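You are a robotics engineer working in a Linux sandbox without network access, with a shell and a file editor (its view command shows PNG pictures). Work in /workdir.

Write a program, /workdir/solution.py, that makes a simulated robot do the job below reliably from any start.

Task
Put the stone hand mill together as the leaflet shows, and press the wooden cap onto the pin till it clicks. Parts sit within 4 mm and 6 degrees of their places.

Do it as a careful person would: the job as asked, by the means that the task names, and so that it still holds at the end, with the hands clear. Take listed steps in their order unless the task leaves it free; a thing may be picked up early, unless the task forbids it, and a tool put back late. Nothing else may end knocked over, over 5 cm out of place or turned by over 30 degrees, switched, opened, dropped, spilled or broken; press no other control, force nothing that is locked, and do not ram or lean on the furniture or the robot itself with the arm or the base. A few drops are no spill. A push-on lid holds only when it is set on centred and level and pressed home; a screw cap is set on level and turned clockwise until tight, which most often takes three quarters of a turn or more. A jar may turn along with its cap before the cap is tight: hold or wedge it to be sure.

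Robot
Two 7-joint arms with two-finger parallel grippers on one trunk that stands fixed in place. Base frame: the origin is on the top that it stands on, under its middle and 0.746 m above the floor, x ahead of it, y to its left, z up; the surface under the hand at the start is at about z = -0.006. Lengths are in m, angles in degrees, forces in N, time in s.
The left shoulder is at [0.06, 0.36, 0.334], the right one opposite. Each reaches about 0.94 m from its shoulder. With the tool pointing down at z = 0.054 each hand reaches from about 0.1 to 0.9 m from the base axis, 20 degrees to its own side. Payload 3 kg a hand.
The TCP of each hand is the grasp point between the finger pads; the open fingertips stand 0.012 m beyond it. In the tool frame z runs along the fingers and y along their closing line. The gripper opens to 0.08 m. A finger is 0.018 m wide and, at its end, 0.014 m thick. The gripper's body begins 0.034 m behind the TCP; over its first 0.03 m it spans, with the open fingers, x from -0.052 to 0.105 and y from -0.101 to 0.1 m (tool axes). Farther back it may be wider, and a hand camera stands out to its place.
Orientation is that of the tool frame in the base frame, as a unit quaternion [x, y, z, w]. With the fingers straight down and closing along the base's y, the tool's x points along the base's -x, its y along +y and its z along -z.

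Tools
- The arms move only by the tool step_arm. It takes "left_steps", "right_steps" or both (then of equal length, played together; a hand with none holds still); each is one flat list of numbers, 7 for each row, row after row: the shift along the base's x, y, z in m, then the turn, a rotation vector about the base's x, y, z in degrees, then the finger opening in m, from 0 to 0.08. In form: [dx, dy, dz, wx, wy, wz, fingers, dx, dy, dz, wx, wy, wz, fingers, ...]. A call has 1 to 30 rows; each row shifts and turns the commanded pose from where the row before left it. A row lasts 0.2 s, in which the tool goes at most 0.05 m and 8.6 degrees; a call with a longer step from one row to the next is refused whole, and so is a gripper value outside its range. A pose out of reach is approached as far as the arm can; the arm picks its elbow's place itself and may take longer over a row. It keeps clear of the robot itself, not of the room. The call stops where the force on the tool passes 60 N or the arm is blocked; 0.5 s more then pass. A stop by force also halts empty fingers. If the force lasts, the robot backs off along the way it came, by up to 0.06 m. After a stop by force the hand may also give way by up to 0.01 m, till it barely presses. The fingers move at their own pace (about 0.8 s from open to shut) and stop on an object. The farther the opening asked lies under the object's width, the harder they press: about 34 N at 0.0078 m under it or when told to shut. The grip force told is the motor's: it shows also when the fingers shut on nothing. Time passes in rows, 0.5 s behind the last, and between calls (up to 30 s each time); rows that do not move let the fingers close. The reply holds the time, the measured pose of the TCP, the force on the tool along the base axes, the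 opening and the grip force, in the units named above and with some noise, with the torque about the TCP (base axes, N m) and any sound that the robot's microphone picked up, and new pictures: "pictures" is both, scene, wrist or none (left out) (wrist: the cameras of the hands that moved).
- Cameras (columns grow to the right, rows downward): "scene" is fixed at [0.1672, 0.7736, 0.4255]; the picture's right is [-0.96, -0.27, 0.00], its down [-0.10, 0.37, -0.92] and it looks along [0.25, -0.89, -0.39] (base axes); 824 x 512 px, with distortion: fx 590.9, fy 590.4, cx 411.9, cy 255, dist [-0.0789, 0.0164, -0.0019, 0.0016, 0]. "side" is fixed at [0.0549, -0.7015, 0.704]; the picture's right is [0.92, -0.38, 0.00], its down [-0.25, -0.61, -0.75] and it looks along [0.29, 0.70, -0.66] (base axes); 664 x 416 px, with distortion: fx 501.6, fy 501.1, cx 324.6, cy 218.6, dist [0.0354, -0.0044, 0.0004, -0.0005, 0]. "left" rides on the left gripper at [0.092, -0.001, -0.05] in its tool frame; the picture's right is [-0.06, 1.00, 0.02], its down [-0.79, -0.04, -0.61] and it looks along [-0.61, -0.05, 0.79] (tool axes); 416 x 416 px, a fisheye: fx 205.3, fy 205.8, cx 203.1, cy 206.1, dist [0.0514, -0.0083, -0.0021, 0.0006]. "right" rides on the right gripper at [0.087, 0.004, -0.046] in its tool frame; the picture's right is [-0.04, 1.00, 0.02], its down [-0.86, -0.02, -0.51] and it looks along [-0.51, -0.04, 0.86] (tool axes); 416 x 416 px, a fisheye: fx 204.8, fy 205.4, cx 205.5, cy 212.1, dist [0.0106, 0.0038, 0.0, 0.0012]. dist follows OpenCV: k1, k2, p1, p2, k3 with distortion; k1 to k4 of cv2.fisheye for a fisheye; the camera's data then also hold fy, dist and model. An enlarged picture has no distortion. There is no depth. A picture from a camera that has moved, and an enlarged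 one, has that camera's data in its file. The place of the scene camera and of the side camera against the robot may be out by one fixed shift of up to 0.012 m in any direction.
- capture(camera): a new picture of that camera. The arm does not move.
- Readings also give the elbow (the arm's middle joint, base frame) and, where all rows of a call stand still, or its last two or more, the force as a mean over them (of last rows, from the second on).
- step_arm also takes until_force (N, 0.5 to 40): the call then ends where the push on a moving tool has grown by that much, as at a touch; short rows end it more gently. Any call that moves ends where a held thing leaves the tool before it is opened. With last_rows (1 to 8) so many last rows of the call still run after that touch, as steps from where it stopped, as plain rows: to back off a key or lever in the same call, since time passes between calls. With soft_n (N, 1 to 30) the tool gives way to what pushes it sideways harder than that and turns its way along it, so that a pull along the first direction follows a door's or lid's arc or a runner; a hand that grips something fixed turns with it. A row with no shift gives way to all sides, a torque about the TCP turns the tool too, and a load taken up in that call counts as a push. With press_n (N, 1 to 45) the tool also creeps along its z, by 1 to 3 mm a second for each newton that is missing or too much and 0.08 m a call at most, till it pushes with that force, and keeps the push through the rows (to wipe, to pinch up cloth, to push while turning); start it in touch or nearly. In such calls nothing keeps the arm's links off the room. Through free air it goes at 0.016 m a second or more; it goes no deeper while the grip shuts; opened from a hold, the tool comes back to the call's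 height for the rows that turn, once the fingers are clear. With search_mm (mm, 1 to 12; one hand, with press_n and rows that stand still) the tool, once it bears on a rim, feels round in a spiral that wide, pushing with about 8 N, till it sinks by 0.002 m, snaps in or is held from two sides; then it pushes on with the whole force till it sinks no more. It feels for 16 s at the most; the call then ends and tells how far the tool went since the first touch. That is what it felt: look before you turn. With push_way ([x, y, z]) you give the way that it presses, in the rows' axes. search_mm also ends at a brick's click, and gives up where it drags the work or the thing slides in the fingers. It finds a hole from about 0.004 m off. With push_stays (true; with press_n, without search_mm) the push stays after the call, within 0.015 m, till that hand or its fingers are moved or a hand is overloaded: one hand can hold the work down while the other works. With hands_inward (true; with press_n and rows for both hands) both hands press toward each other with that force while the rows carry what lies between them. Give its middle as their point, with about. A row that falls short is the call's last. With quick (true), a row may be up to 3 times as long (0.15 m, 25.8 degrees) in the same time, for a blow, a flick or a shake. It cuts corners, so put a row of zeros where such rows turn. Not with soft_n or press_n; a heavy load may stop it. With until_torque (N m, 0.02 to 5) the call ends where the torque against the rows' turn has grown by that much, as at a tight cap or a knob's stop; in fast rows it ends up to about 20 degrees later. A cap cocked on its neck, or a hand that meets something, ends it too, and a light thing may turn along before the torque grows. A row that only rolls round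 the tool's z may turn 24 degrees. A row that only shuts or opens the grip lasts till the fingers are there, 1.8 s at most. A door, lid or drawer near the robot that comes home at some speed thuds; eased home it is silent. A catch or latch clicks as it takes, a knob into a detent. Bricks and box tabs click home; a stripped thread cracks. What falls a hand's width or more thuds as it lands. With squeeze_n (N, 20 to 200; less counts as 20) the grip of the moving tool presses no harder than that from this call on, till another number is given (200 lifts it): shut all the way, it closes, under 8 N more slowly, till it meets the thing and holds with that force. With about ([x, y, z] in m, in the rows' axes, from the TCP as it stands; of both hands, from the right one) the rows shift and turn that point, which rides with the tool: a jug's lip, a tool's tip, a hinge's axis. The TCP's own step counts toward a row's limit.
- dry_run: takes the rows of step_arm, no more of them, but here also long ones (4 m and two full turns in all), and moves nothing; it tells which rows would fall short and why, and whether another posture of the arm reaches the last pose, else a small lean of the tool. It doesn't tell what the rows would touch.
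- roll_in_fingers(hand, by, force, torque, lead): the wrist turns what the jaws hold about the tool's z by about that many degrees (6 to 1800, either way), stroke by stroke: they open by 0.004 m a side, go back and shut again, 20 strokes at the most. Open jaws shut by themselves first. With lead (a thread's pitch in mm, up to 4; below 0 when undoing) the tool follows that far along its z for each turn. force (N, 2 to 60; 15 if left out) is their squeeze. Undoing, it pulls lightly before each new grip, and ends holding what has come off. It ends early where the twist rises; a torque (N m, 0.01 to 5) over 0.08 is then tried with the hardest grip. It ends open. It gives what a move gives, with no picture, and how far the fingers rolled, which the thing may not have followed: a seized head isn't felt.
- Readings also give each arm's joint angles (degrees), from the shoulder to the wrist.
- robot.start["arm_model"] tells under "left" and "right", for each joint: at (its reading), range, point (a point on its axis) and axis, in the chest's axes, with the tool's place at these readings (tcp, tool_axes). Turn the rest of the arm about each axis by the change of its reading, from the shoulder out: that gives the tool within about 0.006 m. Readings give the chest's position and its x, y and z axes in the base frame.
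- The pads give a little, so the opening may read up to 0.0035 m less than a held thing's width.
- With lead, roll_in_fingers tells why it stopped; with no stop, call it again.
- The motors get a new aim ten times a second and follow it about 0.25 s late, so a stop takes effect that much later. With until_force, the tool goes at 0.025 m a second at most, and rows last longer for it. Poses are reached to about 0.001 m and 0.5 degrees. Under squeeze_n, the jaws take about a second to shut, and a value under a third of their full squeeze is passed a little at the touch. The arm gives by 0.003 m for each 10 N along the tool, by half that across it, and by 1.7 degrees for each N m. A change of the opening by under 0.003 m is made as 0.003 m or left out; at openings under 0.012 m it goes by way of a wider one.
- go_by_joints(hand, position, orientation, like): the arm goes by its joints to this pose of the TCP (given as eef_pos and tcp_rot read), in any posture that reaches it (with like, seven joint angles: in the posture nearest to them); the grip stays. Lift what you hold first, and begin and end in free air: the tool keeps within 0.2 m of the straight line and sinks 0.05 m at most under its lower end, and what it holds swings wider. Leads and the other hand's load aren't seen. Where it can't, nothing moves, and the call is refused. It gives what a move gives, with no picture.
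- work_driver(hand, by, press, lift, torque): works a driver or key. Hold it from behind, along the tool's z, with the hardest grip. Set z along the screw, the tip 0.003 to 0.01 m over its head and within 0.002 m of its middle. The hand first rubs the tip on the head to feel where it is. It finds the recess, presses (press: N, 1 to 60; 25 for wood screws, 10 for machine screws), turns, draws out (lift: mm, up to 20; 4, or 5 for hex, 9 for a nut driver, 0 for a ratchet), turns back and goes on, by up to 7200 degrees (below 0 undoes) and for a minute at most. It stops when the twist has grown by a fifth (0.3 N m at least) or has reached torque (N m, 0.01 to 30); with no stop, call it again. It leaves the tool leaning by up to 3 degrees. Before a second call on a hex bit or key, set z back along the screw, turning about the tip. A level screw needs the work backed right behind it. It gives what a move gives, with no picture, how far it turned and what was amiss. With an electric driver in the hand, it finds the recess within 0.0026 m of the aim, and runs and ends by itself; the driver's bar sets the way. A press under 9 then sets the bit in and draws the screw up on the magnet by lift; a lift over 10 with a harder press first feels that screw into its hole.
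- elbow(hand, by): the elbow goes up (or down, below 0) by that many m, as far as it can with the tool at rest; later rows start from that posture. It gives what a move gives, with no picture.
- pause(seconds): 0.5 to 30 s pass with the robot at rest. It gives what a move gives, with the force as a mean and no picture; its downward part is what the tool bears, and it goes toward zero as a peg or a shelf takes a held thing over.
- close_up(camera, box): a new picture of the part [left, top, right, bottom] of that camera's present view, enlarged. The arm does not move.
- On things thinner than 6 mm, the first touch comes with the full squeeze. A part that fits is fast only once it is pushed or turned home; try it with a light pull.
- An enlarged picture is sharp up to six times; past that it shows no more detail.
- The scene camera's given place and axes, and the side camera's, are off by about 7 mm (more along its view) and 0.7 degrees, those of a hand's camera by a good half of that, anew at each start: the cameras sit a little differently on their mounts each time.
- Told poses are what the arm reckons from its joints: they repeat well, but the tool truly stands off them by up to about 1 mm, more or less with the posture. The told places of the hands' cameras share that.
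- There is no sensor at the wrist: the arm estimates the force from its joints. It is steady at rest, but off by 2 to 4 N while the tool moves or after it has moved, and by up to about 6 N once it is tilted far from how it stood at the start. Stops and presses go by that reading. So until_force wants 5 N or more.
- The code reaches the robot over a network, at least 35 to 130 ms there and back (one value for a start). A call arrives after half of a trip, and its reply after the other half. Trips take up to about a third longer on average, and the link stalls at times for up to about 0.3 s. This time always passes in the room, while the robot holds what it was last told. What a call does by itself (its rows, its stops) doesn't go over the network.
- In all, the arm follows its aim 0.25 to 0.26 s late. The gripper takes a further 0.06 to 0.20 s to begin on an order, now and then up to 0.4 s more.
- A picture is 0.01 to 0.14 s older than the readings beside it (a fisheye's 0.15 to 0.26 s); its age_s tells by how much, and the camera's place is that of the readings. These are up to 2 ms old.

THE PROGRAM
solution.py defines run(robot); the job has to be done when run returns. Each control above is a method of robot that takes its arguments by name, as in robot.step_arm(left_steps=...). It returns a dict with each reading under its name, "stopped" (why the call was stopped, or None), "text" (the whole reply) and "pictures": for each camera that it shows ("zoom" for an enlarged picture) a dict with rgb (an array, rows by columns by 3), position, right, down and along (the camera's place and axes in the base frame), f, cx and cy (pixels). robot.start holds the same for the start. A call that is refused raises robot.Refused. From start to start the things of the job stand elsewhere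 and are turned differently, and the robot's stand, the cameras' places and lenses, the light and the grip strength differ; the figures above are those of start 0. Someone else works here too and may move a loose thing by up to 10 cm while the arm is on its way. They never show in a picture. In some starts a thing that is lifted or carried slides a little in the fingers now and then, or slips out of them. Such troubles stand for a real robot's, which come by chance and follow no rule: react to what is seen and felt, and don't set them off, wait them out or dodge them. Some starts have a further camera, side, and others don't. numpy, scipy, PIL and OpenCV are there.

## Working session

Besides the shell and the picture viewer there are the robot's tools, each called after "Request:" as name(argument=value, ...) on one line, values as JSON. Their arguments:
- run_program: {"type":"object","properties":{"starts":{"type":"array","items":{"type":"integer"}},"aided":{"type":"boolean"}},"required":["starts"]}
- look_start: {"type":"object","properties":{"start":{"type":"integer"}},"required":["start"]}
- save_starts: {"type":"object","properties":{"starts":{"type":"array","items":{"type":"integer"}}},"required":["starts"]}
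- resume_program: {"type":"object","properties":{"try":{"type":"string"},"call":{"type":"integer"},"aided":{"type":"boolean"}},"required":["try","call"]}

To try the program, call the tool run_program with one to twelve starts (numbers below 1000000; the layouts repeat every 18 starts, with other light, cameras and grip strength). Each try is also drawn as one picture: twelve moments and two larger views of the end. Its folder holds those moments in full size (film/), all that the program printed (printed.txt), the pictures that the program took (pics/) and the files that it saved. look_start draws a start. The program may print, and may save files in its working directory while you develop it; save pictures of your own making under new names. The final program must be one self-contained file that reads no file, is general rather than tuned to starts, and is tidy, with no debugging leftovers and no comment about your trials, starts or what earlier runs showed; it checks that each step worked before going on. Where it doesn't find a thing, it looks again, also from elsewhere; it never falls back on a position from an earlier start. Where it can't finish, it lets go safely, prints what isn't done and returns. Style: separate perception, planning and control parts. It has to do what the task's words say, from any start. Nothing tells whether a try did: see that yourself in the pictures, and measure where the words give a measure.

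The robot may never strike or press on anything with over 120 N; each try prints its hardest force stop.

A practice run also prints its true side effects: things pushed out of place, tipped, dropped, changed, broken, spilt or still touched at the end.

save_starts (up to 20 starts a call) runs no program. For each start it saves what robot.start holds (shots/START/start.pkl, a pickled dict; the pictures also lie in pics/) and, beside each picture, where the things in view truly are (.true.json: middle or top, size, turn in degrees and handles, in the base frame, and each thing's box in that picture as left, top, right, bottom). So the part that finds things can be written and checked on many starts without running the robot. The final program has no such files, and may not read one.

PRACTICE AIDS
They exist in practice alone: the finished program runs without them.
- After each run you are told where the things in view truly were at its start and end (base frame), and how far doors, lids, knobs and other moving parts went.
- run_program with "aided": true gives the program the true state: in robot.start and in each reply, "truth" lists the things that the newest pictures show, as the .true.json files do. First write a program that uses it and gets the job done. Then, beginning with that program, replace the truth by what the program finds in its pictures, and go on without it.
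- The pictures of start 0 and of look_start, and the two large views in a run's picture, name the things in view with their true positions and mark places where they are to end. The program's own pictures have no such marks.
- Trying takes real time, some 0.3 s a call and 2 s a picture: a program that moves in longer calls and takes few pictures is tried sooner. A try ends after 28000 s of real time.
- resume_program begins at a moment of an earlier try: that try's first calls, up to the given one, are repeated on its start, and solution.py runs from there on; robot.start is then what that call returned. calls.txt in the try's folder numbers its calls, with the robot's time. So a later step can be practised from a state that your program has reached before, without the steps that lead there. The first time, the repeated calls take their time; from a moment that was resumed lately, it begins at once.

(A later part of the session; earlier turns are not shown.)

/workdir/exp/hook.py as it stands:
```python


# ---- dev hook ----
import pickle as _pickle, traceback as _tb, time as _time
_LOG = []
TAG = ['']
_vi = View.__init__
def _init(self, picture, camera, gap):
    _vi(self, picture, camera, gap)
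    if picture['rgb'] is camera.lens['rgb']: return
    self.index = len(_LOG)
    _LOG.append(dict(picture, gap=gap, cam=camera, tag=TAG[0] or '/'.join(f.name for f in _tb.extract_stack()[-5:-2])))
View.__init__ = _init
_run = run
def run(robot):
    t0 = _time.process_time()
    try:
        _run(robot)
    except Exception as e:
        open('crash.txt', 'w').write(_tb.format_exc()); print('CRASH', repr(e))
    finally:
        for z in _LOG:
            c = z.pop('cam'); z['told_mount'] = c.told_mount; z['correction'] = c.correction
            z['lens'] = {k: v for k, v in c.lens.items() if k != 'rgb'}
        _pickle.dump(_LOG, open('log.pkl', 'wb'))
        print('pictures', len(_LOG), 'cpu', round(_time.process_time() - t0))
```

```bash
cd /workdir && cat src/b_*.py
```

```text
# ======================================================================================
# Perception
# ======================================================================================

EDGE_CONTRAST = 0.02
DIRECTIONS = 12


def camera_pose(picture):
    pose = shift(picture["position"])
    axes = np.column_stack([picture["right"], picture["down"], picture["along"]])
    pose[:3, :3] = Rotation.from_matrix(axes).as_matrix()
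    return pose


def lens_project(lens, points):
    """Pixels of points given in the camera's frame."""
    centre = np.array([lens["cx"], lens["cy"]])
    if lens.get("model") != "fisheye":
        return points[..., :2] / np.maximum(points[..., 2:], 1e-4) * lens["f"] + centre
    angle = np.arctan2(length(points[..., :2]), points[..., 2])[..., None]
    bent = angle * np.polyval([*lens["dist"][::-1], 1], np.minimum(angle, 1.4) ** 2)
    return unit(points[..., :2]) * bent * [lens["f"], lens["fy"]] + centre


def sample(image, pixels):
    pixels = np.clip(pixels, -1e4, 1e4).astype(np.float32)
    return cv2.remap(image, pixels[..., 0], pixels[..., 1], cv2.INTER_LINEAR)


def peak_offset(before, peak, after):
    return np.clip(0.5 * (before - after) / np.minimum(before - 2 * peak + after, -1e-9), -1, 1)


class HandCamera:
    """A hand's camera: its told place on the tool, and the correction that calibration finds."""

    def __init__(self, picture, tool):
        self.lens = picture
        self.told_mount = inverse(tool) @ camera_pose(picture)
        self.correction = np.eye(4)

    @property
    def mount(self):
        return self.told_mount @ self.correction

    def preview(self, tool, gap):
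        """A view that tells what the camera would see from a tool pose."""
        right, down, along, position = (tool @ self.told_mount)[:3].T
        return View(dict(self.lens, right=right, down=down, along=along, position=position), self, gap)

    def frame(self, tool, points, margin):
        """The square part of the camera's picture that holds the points with a margin round them."""
        local = to_local(tool @ self.mount, points)
        pixels = lens_project(self.lens, local)
        size = min(self.lens["rgb"].shape[:2])
        half = np.ptp(pixels, axis=0).max() / 2 + self.lens["f"] * margin / length(local).min()
        half = np.clip(half, size / 14, size / 3)
        centre = np.clip((pixels.min(0) + pixels.max(0)) / 2, half, size - half)
        return [int(v) for v in (*(centre - half), *(centre + half))]


class View:
    """One picture of a hand camera."""

    def __init__(self, picture, camera, gap):
        self.picture, self.camera, self.gap = picture, camera, gap
        self.told_pose = camera_pose(picture)
        self.tool = self.told_pose @ inverse(camera.told_mount)
        self.size = np.array(picture["rgb"].shape[1::-1])

    @property
    def pose(self):
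        return self.told_pose @ self.camera.correction

    @property
    def eye(self):
        return origin(self.pose)

    def project(self, points):
        return lens_project(self.picture, to_local(self.pose, points))

    def on_level(self, pixels, height):
        """Where the rays through pixels of an enlarged picture meet a level plane."""
        flat = (pixels - [self.picture["cx"], self.picture["cy"]]) / self.picture["f"]
        rays = np.column_stack([flat, np.ones(len(flat))]) @ self.pose[:3, :3].T
        return self.eye + rays * (height - self.eye[2]) / rays[:, 2:]

    def linearise(self, points, tangents):
        """Pixels of edge points, their change per metre of shift, and the edges' normals."""
        pixels = self.project(points[:, None] + np.vstack([0 * Z, 1e-4 * np.eye(3)]))
        rate = (pixels[:, 1:] - pixels[:, :1]) / 1e-4
        along = unit(np.einsum("ni,nij->nj", tangents, rate))
        return pixels[:, 0], rate, along[:, ::-1] * [-1, 1]

    def shows(self, points, obstacles=()):
        """Which points lie in the picture, hidden neither by the hand nor by the obstacles."""
        pixels = self.project(points)
        shown = ((pixels > 4) & (pixels < self.size - 5)).all(1)
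        shown &= unit(points - self.eye) @ axis(self.pose) > 0.5
        for frame, low, high in [*finger_boxes(self.gap), PALM_BOX]:
            eye = to_local(self.tool @ frame, self.eye)
            rays = to_local(self.tool @ frame, points) - eye + 1e-12
            near, far = (low - 0.7 * MM - eye) / rays, (high + 0.7 * MM - eye) / rays
            enter, leave = np.minimum(near, far).max(1), np.maximum(near, far).min(1)
            shown &= ~((enter < leave) & (enter < 1) & (leave > 0))
        steps = np.cumsum(np.linspace(1, 9, 28))[:, None] * MM
        for thing in obstacles:
            trail = points[shown, None] + unit(self.eye - points[shown])[:, None] * steps
            near = length(trail - thing.middle) < thing.extent
            near[near] = thing.distance(trail[near]) < -0.15 * MM
            shown[shown] = ~near.any(1)
        return shown

    @cached_property
    def colour(self):
        return cv2.GaussianBlur(self.picture["rgb"].astype(np.float32), (0, 0), 0.9)

    @cached_property
    def tensor(self):
        """Products of the colour gradients (xx, xy, yy), relative to the brightness nearby."""
        level = 8 * (cv2.GaussianBlur(self.colour.mean(2), (0, 0), 8)[..., None] + 15)
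        gx = cv2.Sobel(self.colour, cv2.CV_32F, 1, 0) / level
        gy = cv2.Sobel(self.colour, cv2.CV_32F, 0, 1) / level
        gx, gy = (2 * g - g.mean(2, keepdims=True) for g in (gx, gy))
        return np.dstack([(gx * gx).mean(2), (gx * gy).mean(2), (gy * gy).mean(2)])

    @staticmethod
    def contrast(tensor, nx, ny):
        """The strength of an edge with this normal; edges that run another way count for nothing."""
        xx, xy, yy = np.moveaxis(tensor, -1, 0)
        across = xx * nx * nx + 2 * xy * nx * ny + yy * ny * ny
        return np.sqrt(np.maximum(across - 5 * (xx + yy - across), 0))

    def profiles(self, pixels, normals, offsets):
        """Edge strength at offsets along each normal, averaged over a short piece of the edge."""
        line = pixels[:, None] + normals[:, None] * offsets[:, None]
        along = normals[:, None, ::-1] * [-1, 1]
        tensor = sum(sample(self.tensor, line + k * along) for k in (-1.5, 0, 1.5)) / 3
        return self.contrast(tensor, normals[:, :1], normals[:, 1:])

    @cached_property
    def edge_maps(self):
        """For each direction, how surely such an edge passes within a pixel or so."""
        maps = []
        for angle in np.arange(DIRECTIONS) * np.pi / DIRECTIONS:
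            strength = self.contrast(self.tensor, np.cos(angle), np.sin(angle)).astype(np.float32)
            usual = cv2.GaussianBlur(strength, (0, 0), 7)
            sure = strength / (strength + usual + EDGE_CONTRAST)
            maps.append(cv2.GaussianBlur(cv2.dilate(sure, np.ones((3, 3))), (0, 0), 0.6))
        return np.array(maps)


def visible_outline(thing, view, obstacles):
    points, tangents = thing.outline(view.eye)
    shown = view.shows(points, [thing, *obstacles])
    return points[shown], tangents[shown]


def match_edges(view, points, tangents, reach):
    """For each outline point: its offset to the picture's edge nearby (pixels), how sure that
    edge is, and how the offset changes when the point shifts."""
    pixels, rate, normals = view.linearise(points, tangents)
    gain = np.einsum("nij,nj->ni", rate, normals)
    span = np.clip(reach * np.median(length(gain)), 2, 40)
    offsets = np.arange(-np.ceil(span) - 1, np.ceil(span) + 2)
    strength = view.profiles(pixels, normals, offsets)
    before, middle, after = strength[:, :-2], strength[:, 1:-1], strength[:, 2:]
    sure = middle / (middle + EDGE_CONTRAST) * ((middle >= before) & (middle > after))
    best = np.arange(len(points)), (sure * np.exp(-(offsets[1:-1] / span) ** 2)).argmax(1)
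    return offsets[1:-1][best[1]] + peak_offset(before[best], middle[best], after[best]), sure[best], gain, span


def agreement(thing, views, obstacles=()):
    """How much of the thing's visible outline lies on edges of the pictures, from 0 to 1."""
    marks = []
    for view in views:
        points, tangents = visible_outline(thing, view, obstacles)
        if len(points) >= 8:
            offset, sure, _, span = match_edges(view, points, tangents, 0.8 * MM)
            marks.append(np.minimum(2 * sure, 1) * np.exp(-(offset / (0.6 * span)) ** 2))
    return float(np.concatenate(marks).mean()) if marks else 0.0


FREE = (0.02, 0.02, 0.02, 0.5, 0.5, 0.5, 0)
SLIDING = (0.02, 0.02, 0, 0, 0, 0.5, 0)
LEVEL_AND_SIZE = (0.02, 0.02, 0.02, 0, 0, 0.5, 0.1)


def fit(thing, views, freedom=FREE, reach=4 * MM, obstacles=(), frame=np.eye(4)):
    """Move the thing till its outline lies on the pictures' edges.

    freedom tells how far it is expected to shift (m) and turn (rad) along the axes of frame,
    and to change in size."""
    spread = np.diag(np.array(freedom, float))
    spread[:3], spread[3:6] = frame[:3, :3] @ spread[:3], frame[:3, :3] @ spread[3:6]
    travelled = np.zeros(7)
    for window in np.geomspace(reach, 0.7 * MM, 9):
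        rows, offsets, weights, spans = [], [], [], []
        for view in views:
            points, tangents = visible_outline(thing, view, obstacles)
            if len(points) < 8:
                continue
            offset, sure, gain, span = match_edges(view, points, tangents, window)
            arm = points - thing.middle
            rows.append(np.column_stack([gain, np.cross(arm, gain), (arm * gain).sum(1)]) @ spread)
            offsets.append(offset)
            weights.append(0.2 * sure ** 2)
            spans.append(np.full(len(points), span))
        if not rows:
            return replace(thing, score=0.0)
        rows, offsets, weights, spans = map(np.concatenate, (rows, offsets, weights, spans))
        step = np.zeros(7)
        for softness in (1, 0.5, 0.3, 0.3):
            weighted = rows.T * weights / (1 + ((offsets - rows @ step) / (softness * spans)) ** 2) ** 2
            step = np.linalg.solve(weighted @ rows + np.eye(7), weighted @ offsets - travelled)
        travelled += step
        change = spread @ step
        grown = replace(thing, scale=thing.scale * (1 + change[6]))
        thing = grown.moved(shift(thing.middle + change[:3]) @ turn(np.degrees(change[3:6])) @ shift(-grown.middle))
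    return replace(thing, score=agreement(thing, views, obstacles))


def sweep(guesses, spots, shifts, views, obstacles=()):
    """Try each guess, moved to each spot and by each small shift; the best matches come first."""
    found = []
    detail = 48 if len(guesses) > 30 else 96
    shifts = shifts.astype(np.float32)
    for spot in spots:
        things = [guess.moved(shift(spot)) for guess in guesses]
        top = things[0].middle + Z * min(things[0].extent, 0.03)
        seeing = [view for view in views if view.shows(top[None], obstacles)[0]]
        seeing = sorted(seeing, key=lambda view: length(view.eye - spot) / view.picture["f"])[:4]
        if len(seeing) < min(2, len(views)):
            continue
        total = np.full((len(things), len(shifts)), 0.15)
        for view in seeing:
            outlines = [np.stack(thing.outline(view.eye)) for thing in things]
            points, tangents = np.concatenate(
                [line[:, np.linspace(0, line.shape[1] - 1, detail).astype(int)] for line in outlines], 1)
            pixels, rate, normals = view.linearise(points, tangents)
            way = np.round(np.arctan2(normals[:, 1], normals[:, 0]) / np.pi * DIRECTIONS).astype(int) % DIRECTIONS
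            column, row = (np.clip((pixels[:, i:i + 1] + 0.5).astype(np.float32)
                                   + rate[..., i].astype(np.float32) @ shifts.T, 0, view.size[i] - 1).astype(np.int32)
                           for i in (0, 1))
            marks = view.edge_maps.ravel()[(way[:, None] * view.size[1] + row) * view.size[0] + column]
            total += marks.reshape(len(things), detail, -1).mean(1)
        total /= len(seeing) + 0.5
        for i in np.argsort(-total.max(1))[:4]:
            found.append(replace(things[i].moved(shift(shifts[total[i].argmax()])), score=total[i].max()))
    return best_first(found)


def best_first(things):
    return sorted(things, key=lambda thing: -thing.score)


def distinct(things, spacing, count):
    kept = []
    for thing in things:
        if all(length(thing.middle - other.middle) > spacing for other in kept):
            kept.append(thing)
        if len(kept) == count:
            break
    return kept


def match_speckles(views, centre, radius, reach):
    """Pixels of the same patches of a stone's speckled top in all views: (patch, view, 2)."""
    pitch, half = 0.4 * MM, 22
    ticks = span_of(radius + reach + 0.012, pitch)
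    ground = centre + np.dstack([*np.meshgrid(ticks, ticks), np.zeros((len(ticks),) * 2)])
    pitch, slack = ticks[1] - ticks[0], round(reach / pitch)
    flats = []
    for view in views:
        grey = np.log(sample(view.colour, view.project(ground)).mean(2) + 10)
        flats.append(np.clip(grey - cv2.GaussianBlur(grey, (0, 0), 4), -0.1, 0.1))
    patches = []
    for k, angle in enumerate(np.radians(np.arange(0, 360, 15))):
        out = np.array([np.cos(angle), np.sin(angle)]) * radius * (1 - 0.2 * (k % 2))
        x, y = np.round(len(ticks) // 2 + out / pitch).astype(int)
        patch, wide = flats[0][y - half:y + half + 1, x - half:x + half + 1], half + slack
        pixels = []
        for view, flat in zip(views, flats):
            match = cv2.matchTemplate(flat[y - wide:y + wide + 1, x - wide:x + wide + 1], patch, cv2.TM_CCOEFF_NORMED)
            i, j = np.add(cv2.minMaxLoc(match[1:-1, 1:-1])[3], 1)
            if match[j, i] > 0.5:
                moved = [i + peak_offset(*match[j, i - 1:i + 2]) - slack,
                         j + peak_offset(*match[j - 1:j + 2, i]) - slack, 0]
                pixels.append(view.project(ground[y, x] + np.array(moved) * pitch))
        if len(pixels) == len(views):
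            patches.append(pixels)
    return np.array(patches)


def calibrate(camera, views, centre, radius, height_known):
    """Correct the camera's place so that its views of a level speckled face agree.

    Returns the face's height, or None if they cannot be made to agree."""
    def scatter(values):
        camera.correction = shift(values[:3] * MM) @ turn(values[3:6])
        points = np.array([view.on_level(patches[:, k], values[6] * MM)[:, :2] for k, view in enumerate(views)])
        return np.concatenate([(points - points.mean(0)).ravel() / MM, 0.05 * values[:3], 0.5 * values[3:6],
                               20 * height_known * (values[6:] - centre[2] / MM)])

    camera.correction = np.eye(4)
    values = np.array([0, 0, 0, 0, 0, 0, centre[2] / MM])
    for reach in (32 * MM, 3 * MM):
        patches = match_speckles(views, np.array([*centre[:2], values[6] * MM]), radius, reach)
        if len(patches) < 6:
            break
        values = least_squares(scatter, values, loss="soft_l1", f_scale=0.2).x
        error = np.median(np.abs(scatter(values)))
    else:
        if error < 0.3:
            return values[6] * MM
    camera.correction = np.eye(4)
    return None
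```

```bash
cd /workdir && grep -n -B6 -A1 "refused" runs/021_start23/trace.txt | cut -c1-200; echo; grep -n -B7 -A1 "refused" runs/021_start21/trace.txt | head -12 | cut -c1-200; cat exp/trace.py
```

```text
207-[474s c293 p65]   track bridge([285.2 256.4  18.6] y91 t89.8 q0.94) 0.1s
208-[476s c294 p65]     l  ask [0. 0. 0.] err [-0.1 -0.3 -0.3] z 25.4 F [ 1.8 -0.9 -0.4] gap 19.2  
209-[478s c295 p65]     l  ask [ 0.  0. 30.] err [-0.1 -0.   0.1] z 55.7 F [ 1.   1.6 -3.3] gap 19.2  
210-[478s c298 p66]   find_held bridge([285.2 256.1  49.2] y91 t90.9 q0.95) 0.1s
211-[478s c298 p66] > set_down left bridge([285.  256.6  50.6] y131 t90.0 q0.76)
212-[482s c299 p66]     l  ask [  0.1  -0.4 108.6] err [-0.3  0.4  0.2] z 164.4 F [ 1.8 -2.  -1.5] gap 19.2  
213:[482s c300 p66] !! a move was refused: it found no way there; nothing moved
214-[482s c300 p66]     l J 0.0s dq 170 [ 63 -12 -16 161 -33  70 -19] ask [ 4.1 13.5 43.8] err [ -4.3 -13.2 -43.7] z 164.4 F [ 1.8 -2.  -1.5] gap 19.2  
--
285-[628s c381 p82]   track bridge([283.7 257.3  52.6] y41 t89.9 q0.82) 0.1s
286-[630s c382 p82]     l  ask [0. 0. 0.] err [ 0.1  0.1 -0.2] z 70.9 F [ 3.2  0.2 -0.9] gap 21.4  
287-[632s c383 p82]     l  ask [ 0.  0. 30.] err [-0.6  0.1 -0.3] z 100.7 F [ 1.6 -0.2 -2.3] gap 21.4  
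288-[632s c386 p83]   find_held bridge([284.5 257.8  82.4] y35 t89.6 q0.90) 0.1s
289-[632s c386 p83] > set_down left bridge([285.  256.6  16.1] y122 t0.0 q0.85)
290-[636s c387 p83]     l  ask [  0.3  -0.3 108.5] err [ 0.3  0.  -0.1] z 209.4 F [ 1.4 -0.7 -2.2] gap 21.4  
291:[636s c388 p83] !! a move was refused: it found no way there; nothing moved
292-[636s c388 p83]     l J 0.0s dq 152 [   5  -15    4  155   20   81 -164] ask [  0.7 -19.8 -43.5] err [-0.5 19.8 43.4] z 209.4 F [ 1.4 -0.7 -2.2] gap 21.4  
--
330-[712s c430 p92]   track bridge([285.5 257.   52.3] y4 t90.1 q0.84) 0.1s
331-[715s c431 p92]     l  ask [0. 0. 0.] err [ 0.1 -0.  -0.2] z 57.8 F [2.7 0.1 1.8] gap 21.4  
332-[716s c432 p92]     l  ask [ 0.  0. 30.] err [-0.4  0.1 -0. ] z 87.9 F [ 3.6 -1.1 -4.1] gap 21.4  
333-[716s c435 p93]   find_held bridge([284.6 256.5  81.8] y26 t92.1 q0.96) 0.1s
334-[716s c435 p93] > set_down left bridge([285.  256.6  16.1] y140 t180.0 q0.84)
335-[721s c436 p93]     l  ask [ -0.1  -0.1 109.2] err [-0.2  0.3 -0.2] z 196.9 F [ 1.4  1.  -2.8] gap 21.4  
336:[721s c437 p93] !! a move was refused: it found no way there; nothing moved
337-[721s c437 p93]     l J 0.0s dq 163 [  -7  -14   16  156   24   79 -165] ask [ -4.5  -6.7 -30.9] err [ 4.3  6.9 30.8] z 196.9 F [ 1.4  1.  -2.8] gap 21.4  

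163-[350s c235 p56] > pick left bridge([ 239.  -354.5   13.4] y-51 t11.4 q0.85)
164-[362s c236 p56]     l  ask [0. 0. 0.] err [-0.  -0.2  0. ] z 584.1 F [ 1.8 -0.9 -1.5] gap 33.0  
165-[365s c237 p56]     r J 13.4s dq 1 [ 30 -15   0 130   0  64 -39] ask [ 200.1 -138.   206.8] err [-0.1  0.5  0. ] z 364.0 F [1.  0.4 2.1] gap 79.9  
166-[366s c238 p56]     r J 1.6s dq 0 [ -2 -28   2 110   1  98  -1] ask [ -24.4 -237.4  220. ] err [-0.8  0.2 -0.5] z 583.5 F [ 1.9  0.3 -0.1] gap 79.9  
167-[368s c239 p56]     l J 5.6s dq 1 [ 20 -24   5 116   5  90  12] ask [ -15.1 -198.4  -71.1] err [-0.6 -0.3  0.3] z 513.3 F [ 1.4  0.4 -0.7] gap 33.0  
168-[369s c240 p56]     l J 1.7s dq 1 [ 46 -20   7 124   8  80  24] ask [-120.9 -164.2  -75.1] err [-0.3 -0.6  0.1] z 438.1 F [ 1.3 -0.4  0.5] gap 33.0  
169-[371s c241 p56]     l J 1.8s dq 1 [60 19  2 89  9 79 22] ask [  29.6 -210.7  -87.6] err [-0.3 -0.5 -0.4] z 350.0 F [1.2 0.3 0. ] gap 33.0  
170:[371s c242 p56] !! a move was refused: it found no way there; nothing moved
171-[371s c242 p56]     l J 0.0s dq 39 [60 19  2 89  9 79 22] ask [ -85.6 -150.9 -213.6] err [ 85.3 150.6 213.3] z 350.0 F [1.2 0.3 0. ] gap 33.0  
--
190-[405s c265 p62] > pick left bridge([ 239.  -354.5   13.4] y-51 t11.2 q0.84)
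191-[424s c266 p62]     l  ask [0. 0. 0.] err [-0.1 -0.2 -0.5] z 583.3 F [ 1.3 -0.7  0.8] gap 33.0  


# ---- dev trace ----
import re as _re, time as _time
np.set_printoptions(suppress=True, linewidth=200, precision=1)
_T = open('trace.txt', 'w')
_CLK = [0, 0]
def _say(*a): print(f'[{_CLK[0]:.0f}s c{_CLK[1]} p{len(_LOG) - 1}]', *a, file=_T, flush=True)
def _d(t):
    if isinstance(t, Thing): return f"{t.kind}({t.middle * 1e3} y{heading(t.pose[:3, 0]):.0f} t{t.tilt:.1f} q{t.score:.2f})"
    if isinstance(t, Plan): return f"Plan({t.side} cost {t.cost:.1f} grip {t.grip.cost:.1f} lean {angle_between(axis(t.grip.tool), -Z):.0f}>{angle_between(axis(t.end), -Z):.0f} {'final' if t.final else 'stage'} -> {_d(t.goal)})"
    if isinstance(t, Arm): return t.side
    if isinstance(t, list) and t and isinstance(t[0], Thing): return ' '.join(_d(x) for x in t)
    if isinstance(t, (str, bool, np.bool_, float, type(None))): return str(t)
    return '.'
def _wrap(owner, name, before=False):
    f = owner[name] if isinstance(owner, dict) else getattr(owner, name)
    def g(*a, **k):
        if before: _say('>', name, *[x for x in map(_d, a) if x != '.'])
        t0 = _time.process_time(); r = f(*a, **k)
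        if not before and not any(fr.name == 'identify' for fr in _tb.extract_stack()):
            _say(' ', name, _d(r), f'{_time.process_time() - t0:.1f}s')
            for x in a:
                for v in (x if isinstance(x, list) else [x]):
                    if isinstance(v, View) and isinstance(r, Thing): _LOG[v.index].setdefault('fits', []).append((r.kind, r.pose, r.scale, r.score))
        return r
    if isinstance(owner, dict): owner[name] = g
    else: setattr(owner, name, g)
for _n in ('identify', 'refine', 'candidates', 'measure_base', 'find_board', 'find_held', 'track'):
    if _n in globals(): _wrap(globals(), _n)
for _c in (Scout, Fitter):
    for _n in list(vars(_c)):
        if _n in ('workable', 'choose'): _wrap(_c, _n)
        elif not _n.startswith('_') and _n not in ('aim', 'go', 'way_in', 'close_views', 'confirm', 'check_load', 'inspect'): _wrap(_c, _n, True)
_order = Arm.order
def _p(self, control, goal, **o):
    start = origin(self.command).copy(); t0 = self.reply['clock']
    try: _order(self, control, goal, **o)
    finally:
        r = self.reply; _CLK[0] = r['clock']; like = o.get('like')
        o = {k: v for k, v in o.items() if k in ('until_force', 'press_n', 'search_mm')}
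        extra = ' '.join(l for l in r['text'].split('\n') if not l.startswith(('left', 'right', 'chest', 'clock', 'truth', 'stops so')))
        asked = (start if goal is None else origin(goal)) - start; err = origin(self.pose) - start - asked
        q = self.posture * self.limb.signs; sw = np.degrees(np.arcsin((turn(q[0] * Z) @ turn(q[1] * Y) @ turn(q[2] * Z))[2, 1]))
        if like: o = f'J {r["clock"] - t0:.1f}s dq {np.abs(self.posture - like).max():.0f} {np.round(self.posture).astype(int)}'
        _say('   ', self.side[0], o or '', 'ask', asked * 1e3, 'err', err * 1e3, 'z', round(self.pose[2, 3] * 1e3, 1), 'F', self.force, 'gap', round(self.gap * 1e3, 1), f'SWIVEL {sw:.0f}' if abs(sw) > 18 else '', extra.replace('the force on the tool changed by as much as was asked', 'force').split('; the commanded')[0][:230])
Arm.order = _p
_look = Arm.look
def _l(self, *a):
    v = _look(self, *a); _LOG[v.index]['arm_pose'] = self.pose; return v
Arm.look = _l
_ci = Crew.__init__
class _Counting:
    def __init__(s, r): s._r = r; s.q = {}
    def __getattr__(s, n):
        x = getattr(s._r, n)
        if n in ('start', 'Refused'): return x
        def g(**k):
            _CLK[1] += 1; r = x(**k)
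            if n == 'dry_run' and 'fall short' in r['text']: _say('    dry:', r['text'][:5], r['text'].split('(', 1)[1][:110].replace('\n', ' '), s.q.get(r['text'].split()[0]))
            for sd in ('left', 'right'):
                if sd + '_joint angles' in r: s.q[sd] = np.round(r[sd + '_joint angles']).astype(int).tolist()
            return r
        return g
Crew.__init__ = lambda self, robot: _ci(self, _Counting(robot))
Trouble.__init__ = lambda self, m: (_say('!!', m), Exception.__init__(self, m))[1]
```

```bash
cd /workdir; ls exp runs
```

```text
exp:
aid.py
cal.py
e1.py
e10.py
e11.py
e2.py
e3.py
e4.py
e5.py
e6.py
e7.py
e8.py
e9.py
hook.py
k1.py
k2.py
k3.py
k4.py
k5.py
lay.py
leaf.py
lib0.py
meas.py
meas2.py
mock.py
off.py
par.sh
room.py
shape.py
shape2.py
show.py
sim.py
t1.py
t2.py
t3.py
trace.py

runs:
002_start5
004_start0
005_start0
006_start0
007_start15
007_start2
007_start20
007_start27
007_start9
008_start15
008_start2
009_start13
009_start17
010_start18
010_start23
010_start9
011_start19
011_start21
011_start22
011_start24
011_start25
011_start27
011_start28
011_start29
011_start30
011_start31
011_start32
011_start35
012_start18
013_start18
014_start18
015_start18
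015_start19
015_start20
017_start19
017_start20
017_start21
017_start22
017_start23
017_start24
018_start10
019_start11
020_start20
020_start21
020_start23
021_start20
021_start21
021_start23
```

```bash
cd /workdir && ls runs/021_start23; grep -n -E "^ ?(29[7-9]|30[01]|38[6-9]|43[5-8])\b" runs/021_start23/calls.txt | cut -c1-400; cat exp/e11.py | head -60; cat build.sh; sed -n 1,60p exp/sim.py
```

```text
calls.txt
film
film.png
log.pkl
pics
printed.txt
solution.py
trace.txt
297:297 480.2 s pause
298:298 480.3 s close_up
299:299 482.5 s step_arm
300:300 484.9 s go_by_joints
301:301 486.7 s step_arm
386:386 636.4 s step_arm
387:387 638.0 s go_by_joints
388:388 639.8 s step_arm
389:389 641.0 s step_arm
435:435 722.7 s go_by_joints
436:436 724.5 s step_arm
437:437 726.0 s step_arm
438:438 727.1 s pause


def run(robot):
    import pickle
    np.set_printoptions(suppress=True, linewidth=200, precision=2, floatmode='fixed')
    F = open('out.txt', 'w'); LOG = []
    def say(*a): print(*a, file=F, flush=True)
    crew = Crew(robot); R, L = crew.arms['right'], crew.arms['left']
    crew.raise_hands(); crew.call(R)
    play = Arm.play
    def logged(self, poses, **o):
        q0, p0 = self.reply[self.side + '_joint angles'], self.command
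        play(self, poses, **o)
        LOG.append(dict(side=self.side, q0=q0, poses=[p0, *poses], q=self.reply[self.side + '_joint angles'], pose=self.pose, elbow=self.reply[self.side + '_elbow']))
    Arm.play = logged
    def to(arm, xyz, roll, pitch, twist):
        xyz = np.array(xyz); b = arm.limb.bearing(xyz)
        goal = shift(xyz) @ turn(b * Z) @ turn([roll, pitch, 0]) @ turn(twist * Z) @ FINGERS_DOWN
        path = arm.limb.between(arm.pose, goal)
        if not arm.can_follow(path): say('no', xyz, roll, pitch, twist); return
        arm.follow(path, 0.2)
        say(arm.side[0], xyz, roll, pitch, twist, np.round(arm.reply[arm.side + '_joint angles']).astype(int), np.array(arm.reply[arm.side + '_elbow']), arm.reply['stopped'] or '')
    to(R, (0.42, -0.25, 0.35), 0, 0, 0)
    P = (0.33, 0.0, 0.2)
    for roll, pitch, twist in [(0, 0, 0), (0, 0, 90), (0, 0, 170), (0, 0, 0), (0, 0, -90), (0, 0, 0), (20, 0, 0), (45, 0, 90), (0, 0, 0), (-20, 0, 0), (-45, 0, -90), (0, 0, 0), (0, 45, 0), (0, -45, 180), (0, 0, 0), (30, 30, 45), (30, -30, 135), (-30, -30, 180), (-30, 30, -45), (0, 0, 0)]:
        to(R, P, roll, pitch, twist)
    for i in range(3):
        R.stay(30); say('stay', R.reply['right_joint angles'])
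    for p in [(0.4, -0.4, 0.2), (0.3, 0.25, 0.2), (0.15, -0.05, 0.2), P]: to(R, p, 0, 0, 0)
    r = robot.elbow(hand='right', by=-0.03); R.read(r); R.command = R.pose; say('elbow', r['right_joint angles'], r['right_elbow'])
    R.stay(30); say('stay', R.reply['right_joint angles'])
    for p in [(0.36, -0.1, 0.2), P]: to(R, p, 0, 0, 0)
    r = robot.elbow(hand='right', by=0.2); R.read(r); R.command = R.pose; say('elbow', r['right_joint angles'], r['right_elbow'], [l for l in r['text'].split('\n') if not l.startswith(('left', 'right', 'chest', 'truth'))])
    pickle.dump((robot.start['arm_model'], robot.start['chest position'], LOG), open('q.pkl', 'wb'))
#!/bin/bash
# build.sh            -> final solution.py
# build.sh dev [x.py] -> with logging hook (and an experiment's run())
cd /workdir
python3 - "$@" <<'PY'
import sys,glob
parts=[open(f).read().strip('\n') for f in sorted(glob.glob('src/*.py'))]
s='\n\n\n'.join(parts)+'\n'
if len(sys.argv)>1:
    for f in sys.argv[2:]: s+=open(f).read()
    s+=open('exp/hook.py').read()
open('solution.py','w').write(s)
compile(s,'solution.py','exec')
print(s.count('\n'),'lines')
PY
exec(open('exp/off.py').read())
model,chest,_=pickle.load(open('runs/019_start11/q.pkl','rb'))
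S0=pickle.load(open('shots/0/start.pkl','rb'))
def mklimbs():
    L={}
    for s in ('right','left'):
        cam=HandCamera(S0['pictures'][s],shift(S0[s+'_eef_pos'])@FINGERS_DOWN)
        L[s]=Limb(np.add(chest,model[s]['point'][0]),model[s],cam)
    return L
limbs=mklimbs()
def at_mid(kind,R,s,c): t=Thing(kind,R,s); return t.moved(shift(np.array(c)-t.middle))
def mkscene(n):
    T={k.split()[-1] if 'board' not in k else k.split()[0]:v for k,v in {**truth((n+18)%36),**truth(n)}.items()}
    b=T['base']; s=b['size'][0]/0.21; sc=Scene([l.shoulder for l in limbs.values()],b['centre'][1]); sc.table=tz=b['foot_top_z'][0]; sc.scale=s
    foot=lambda v:np.array([*v['centre'][:2],tz]); yaw=lambda v,d=0:turn((v['yaw']+d)*Z)
    sc.add(Thing('base',shift(foot(b)),s),Thing('leaflet',shift(foot(T['leaflet']))@yaw(T['leaflet'],90)@shift(-0.0965*X)))
    if 'beech' in T: sc.add(Thing('rack',shift(foot(T['beech']))@yaw(T['beech']),s))
    if 'square' in T: sc.add(Thing('board',shift(foot(T['square']))@yaw(T['square']),T['square']['size'][0]/0.18))
    for k,name in (('stone','millstone'),('pin','pin'),('cap','cap'),('handle','handle'),('bridge','bridge')):
        v=T[name]; t=v['tilt']; opts=[yaw(v)]
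        if t>3: opts=[yaw(v)@turn(sg*t*(X if k=='bridge' and t>16 else Y)) for sg in (1,-1)]
        c=[at_mid(k,R,s,v['centre']) for R in opts]
        c=min(c,key=lambda x:-min(o.distance(x.surface()).min() for o in sc.others()))
        c=c.moved(shift(max(tz-c.surface()[:,2].min(),0)*Z)); sc.add(c)
    return sc
def descend(limb,q,tool,h):
    """min-norm IK down from h above tool"""
    for z in np.linspace(h,0,6): q=limb.settle(shift(z*Z)@tool,q,False)
    return q
def swivel(limb,q):
    q=q*limb.signs; return np.degrees(np.arcsin((turn(q[0]*Z)@turn(q[1]*Y)@turn(q[2]*Z))[2,1]))
def play(sc,verbose=True):
    out=[]; ok=True
    for kind in SEATS:
        [x.barred.clear() for x in limbs.values()]; txt=kind[:3]; t0=time.time()
        for step in range(9):
            thing=sc.things[kind]; p=next_move(sc,limbs,thing)
            if p is None: txt+=' NONE'; ok=False; break
            l=limbs[p.side]; q=l.settle(shift([0.44,np.clip(l.shoulder[1],sc.midline-0.42,sc.midline+0.42),0.58])@FINGERS_DOWN,np.array([0,-28,0,110,0,98,0.]),True)
            end=p.end; f=finger_points(round(p.grip.opening,3))
            a=crossing(sc,l,q,p.grip.tool,f)
            if a is None: l.barred.append(p.grip.tool); txt+=' x1'; continue
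            q=descend(l,a[-1],p.grip.tool,l.tool(a[-1])[2,3]-p.grip.tool[2,3]); del sc.things[kind]
            b=crossing(sc,l,q,end,np.concatenate([f,to_local(p.grip.tool,thing.surface())])); sc.add(thing)
            if b is None: l.barred.append(end); txt+=' x2'; continue
            q2=descend(l,b[-1],end,l.tool(b[-1])[2,3]-end[2,3])
            txt+=f" {p.side[0]}{p.cost:.0f}"
            la,lb=angle_between(axis(p.grip.tool),-Z),angle_between(axis(end),-Z)
            if la+lb>1: txt+=f"({la:.0f}>{lb:.0f})"
            for x in (q,q2):
                if abs(swivel(l,x))>10 or abs(x[4])>100 or x[3]>170 or not -200<x[6]<110 or x[5]<-28: txt+=f"[sw{swivel(l,x):.0f} q{x[2]:.0f},{x[3]:.0f},{x[4]:.0f},{x[5]:.0f},{x[6]:.0f}]"
            sc.add(p.goal)
            if p.final: break
        if p and p.final: sc.add(p.goal.moved(shift(-STROKES[kind].short*thing.mm*Z)))
        else: sc.add(thing.at(sc.seat(kind))); ok=False
        out.append(txt+(f" {time.time()-t0:.0f}s" if time.time()-t0>4 else ''))
    return ok,' | '.join(out)
if __name__=='__main__' and len(sys.argv)>1:
    for n in eval(sys.argv[1]): print(n,play(mkscene(n))[1],flush=True)
```

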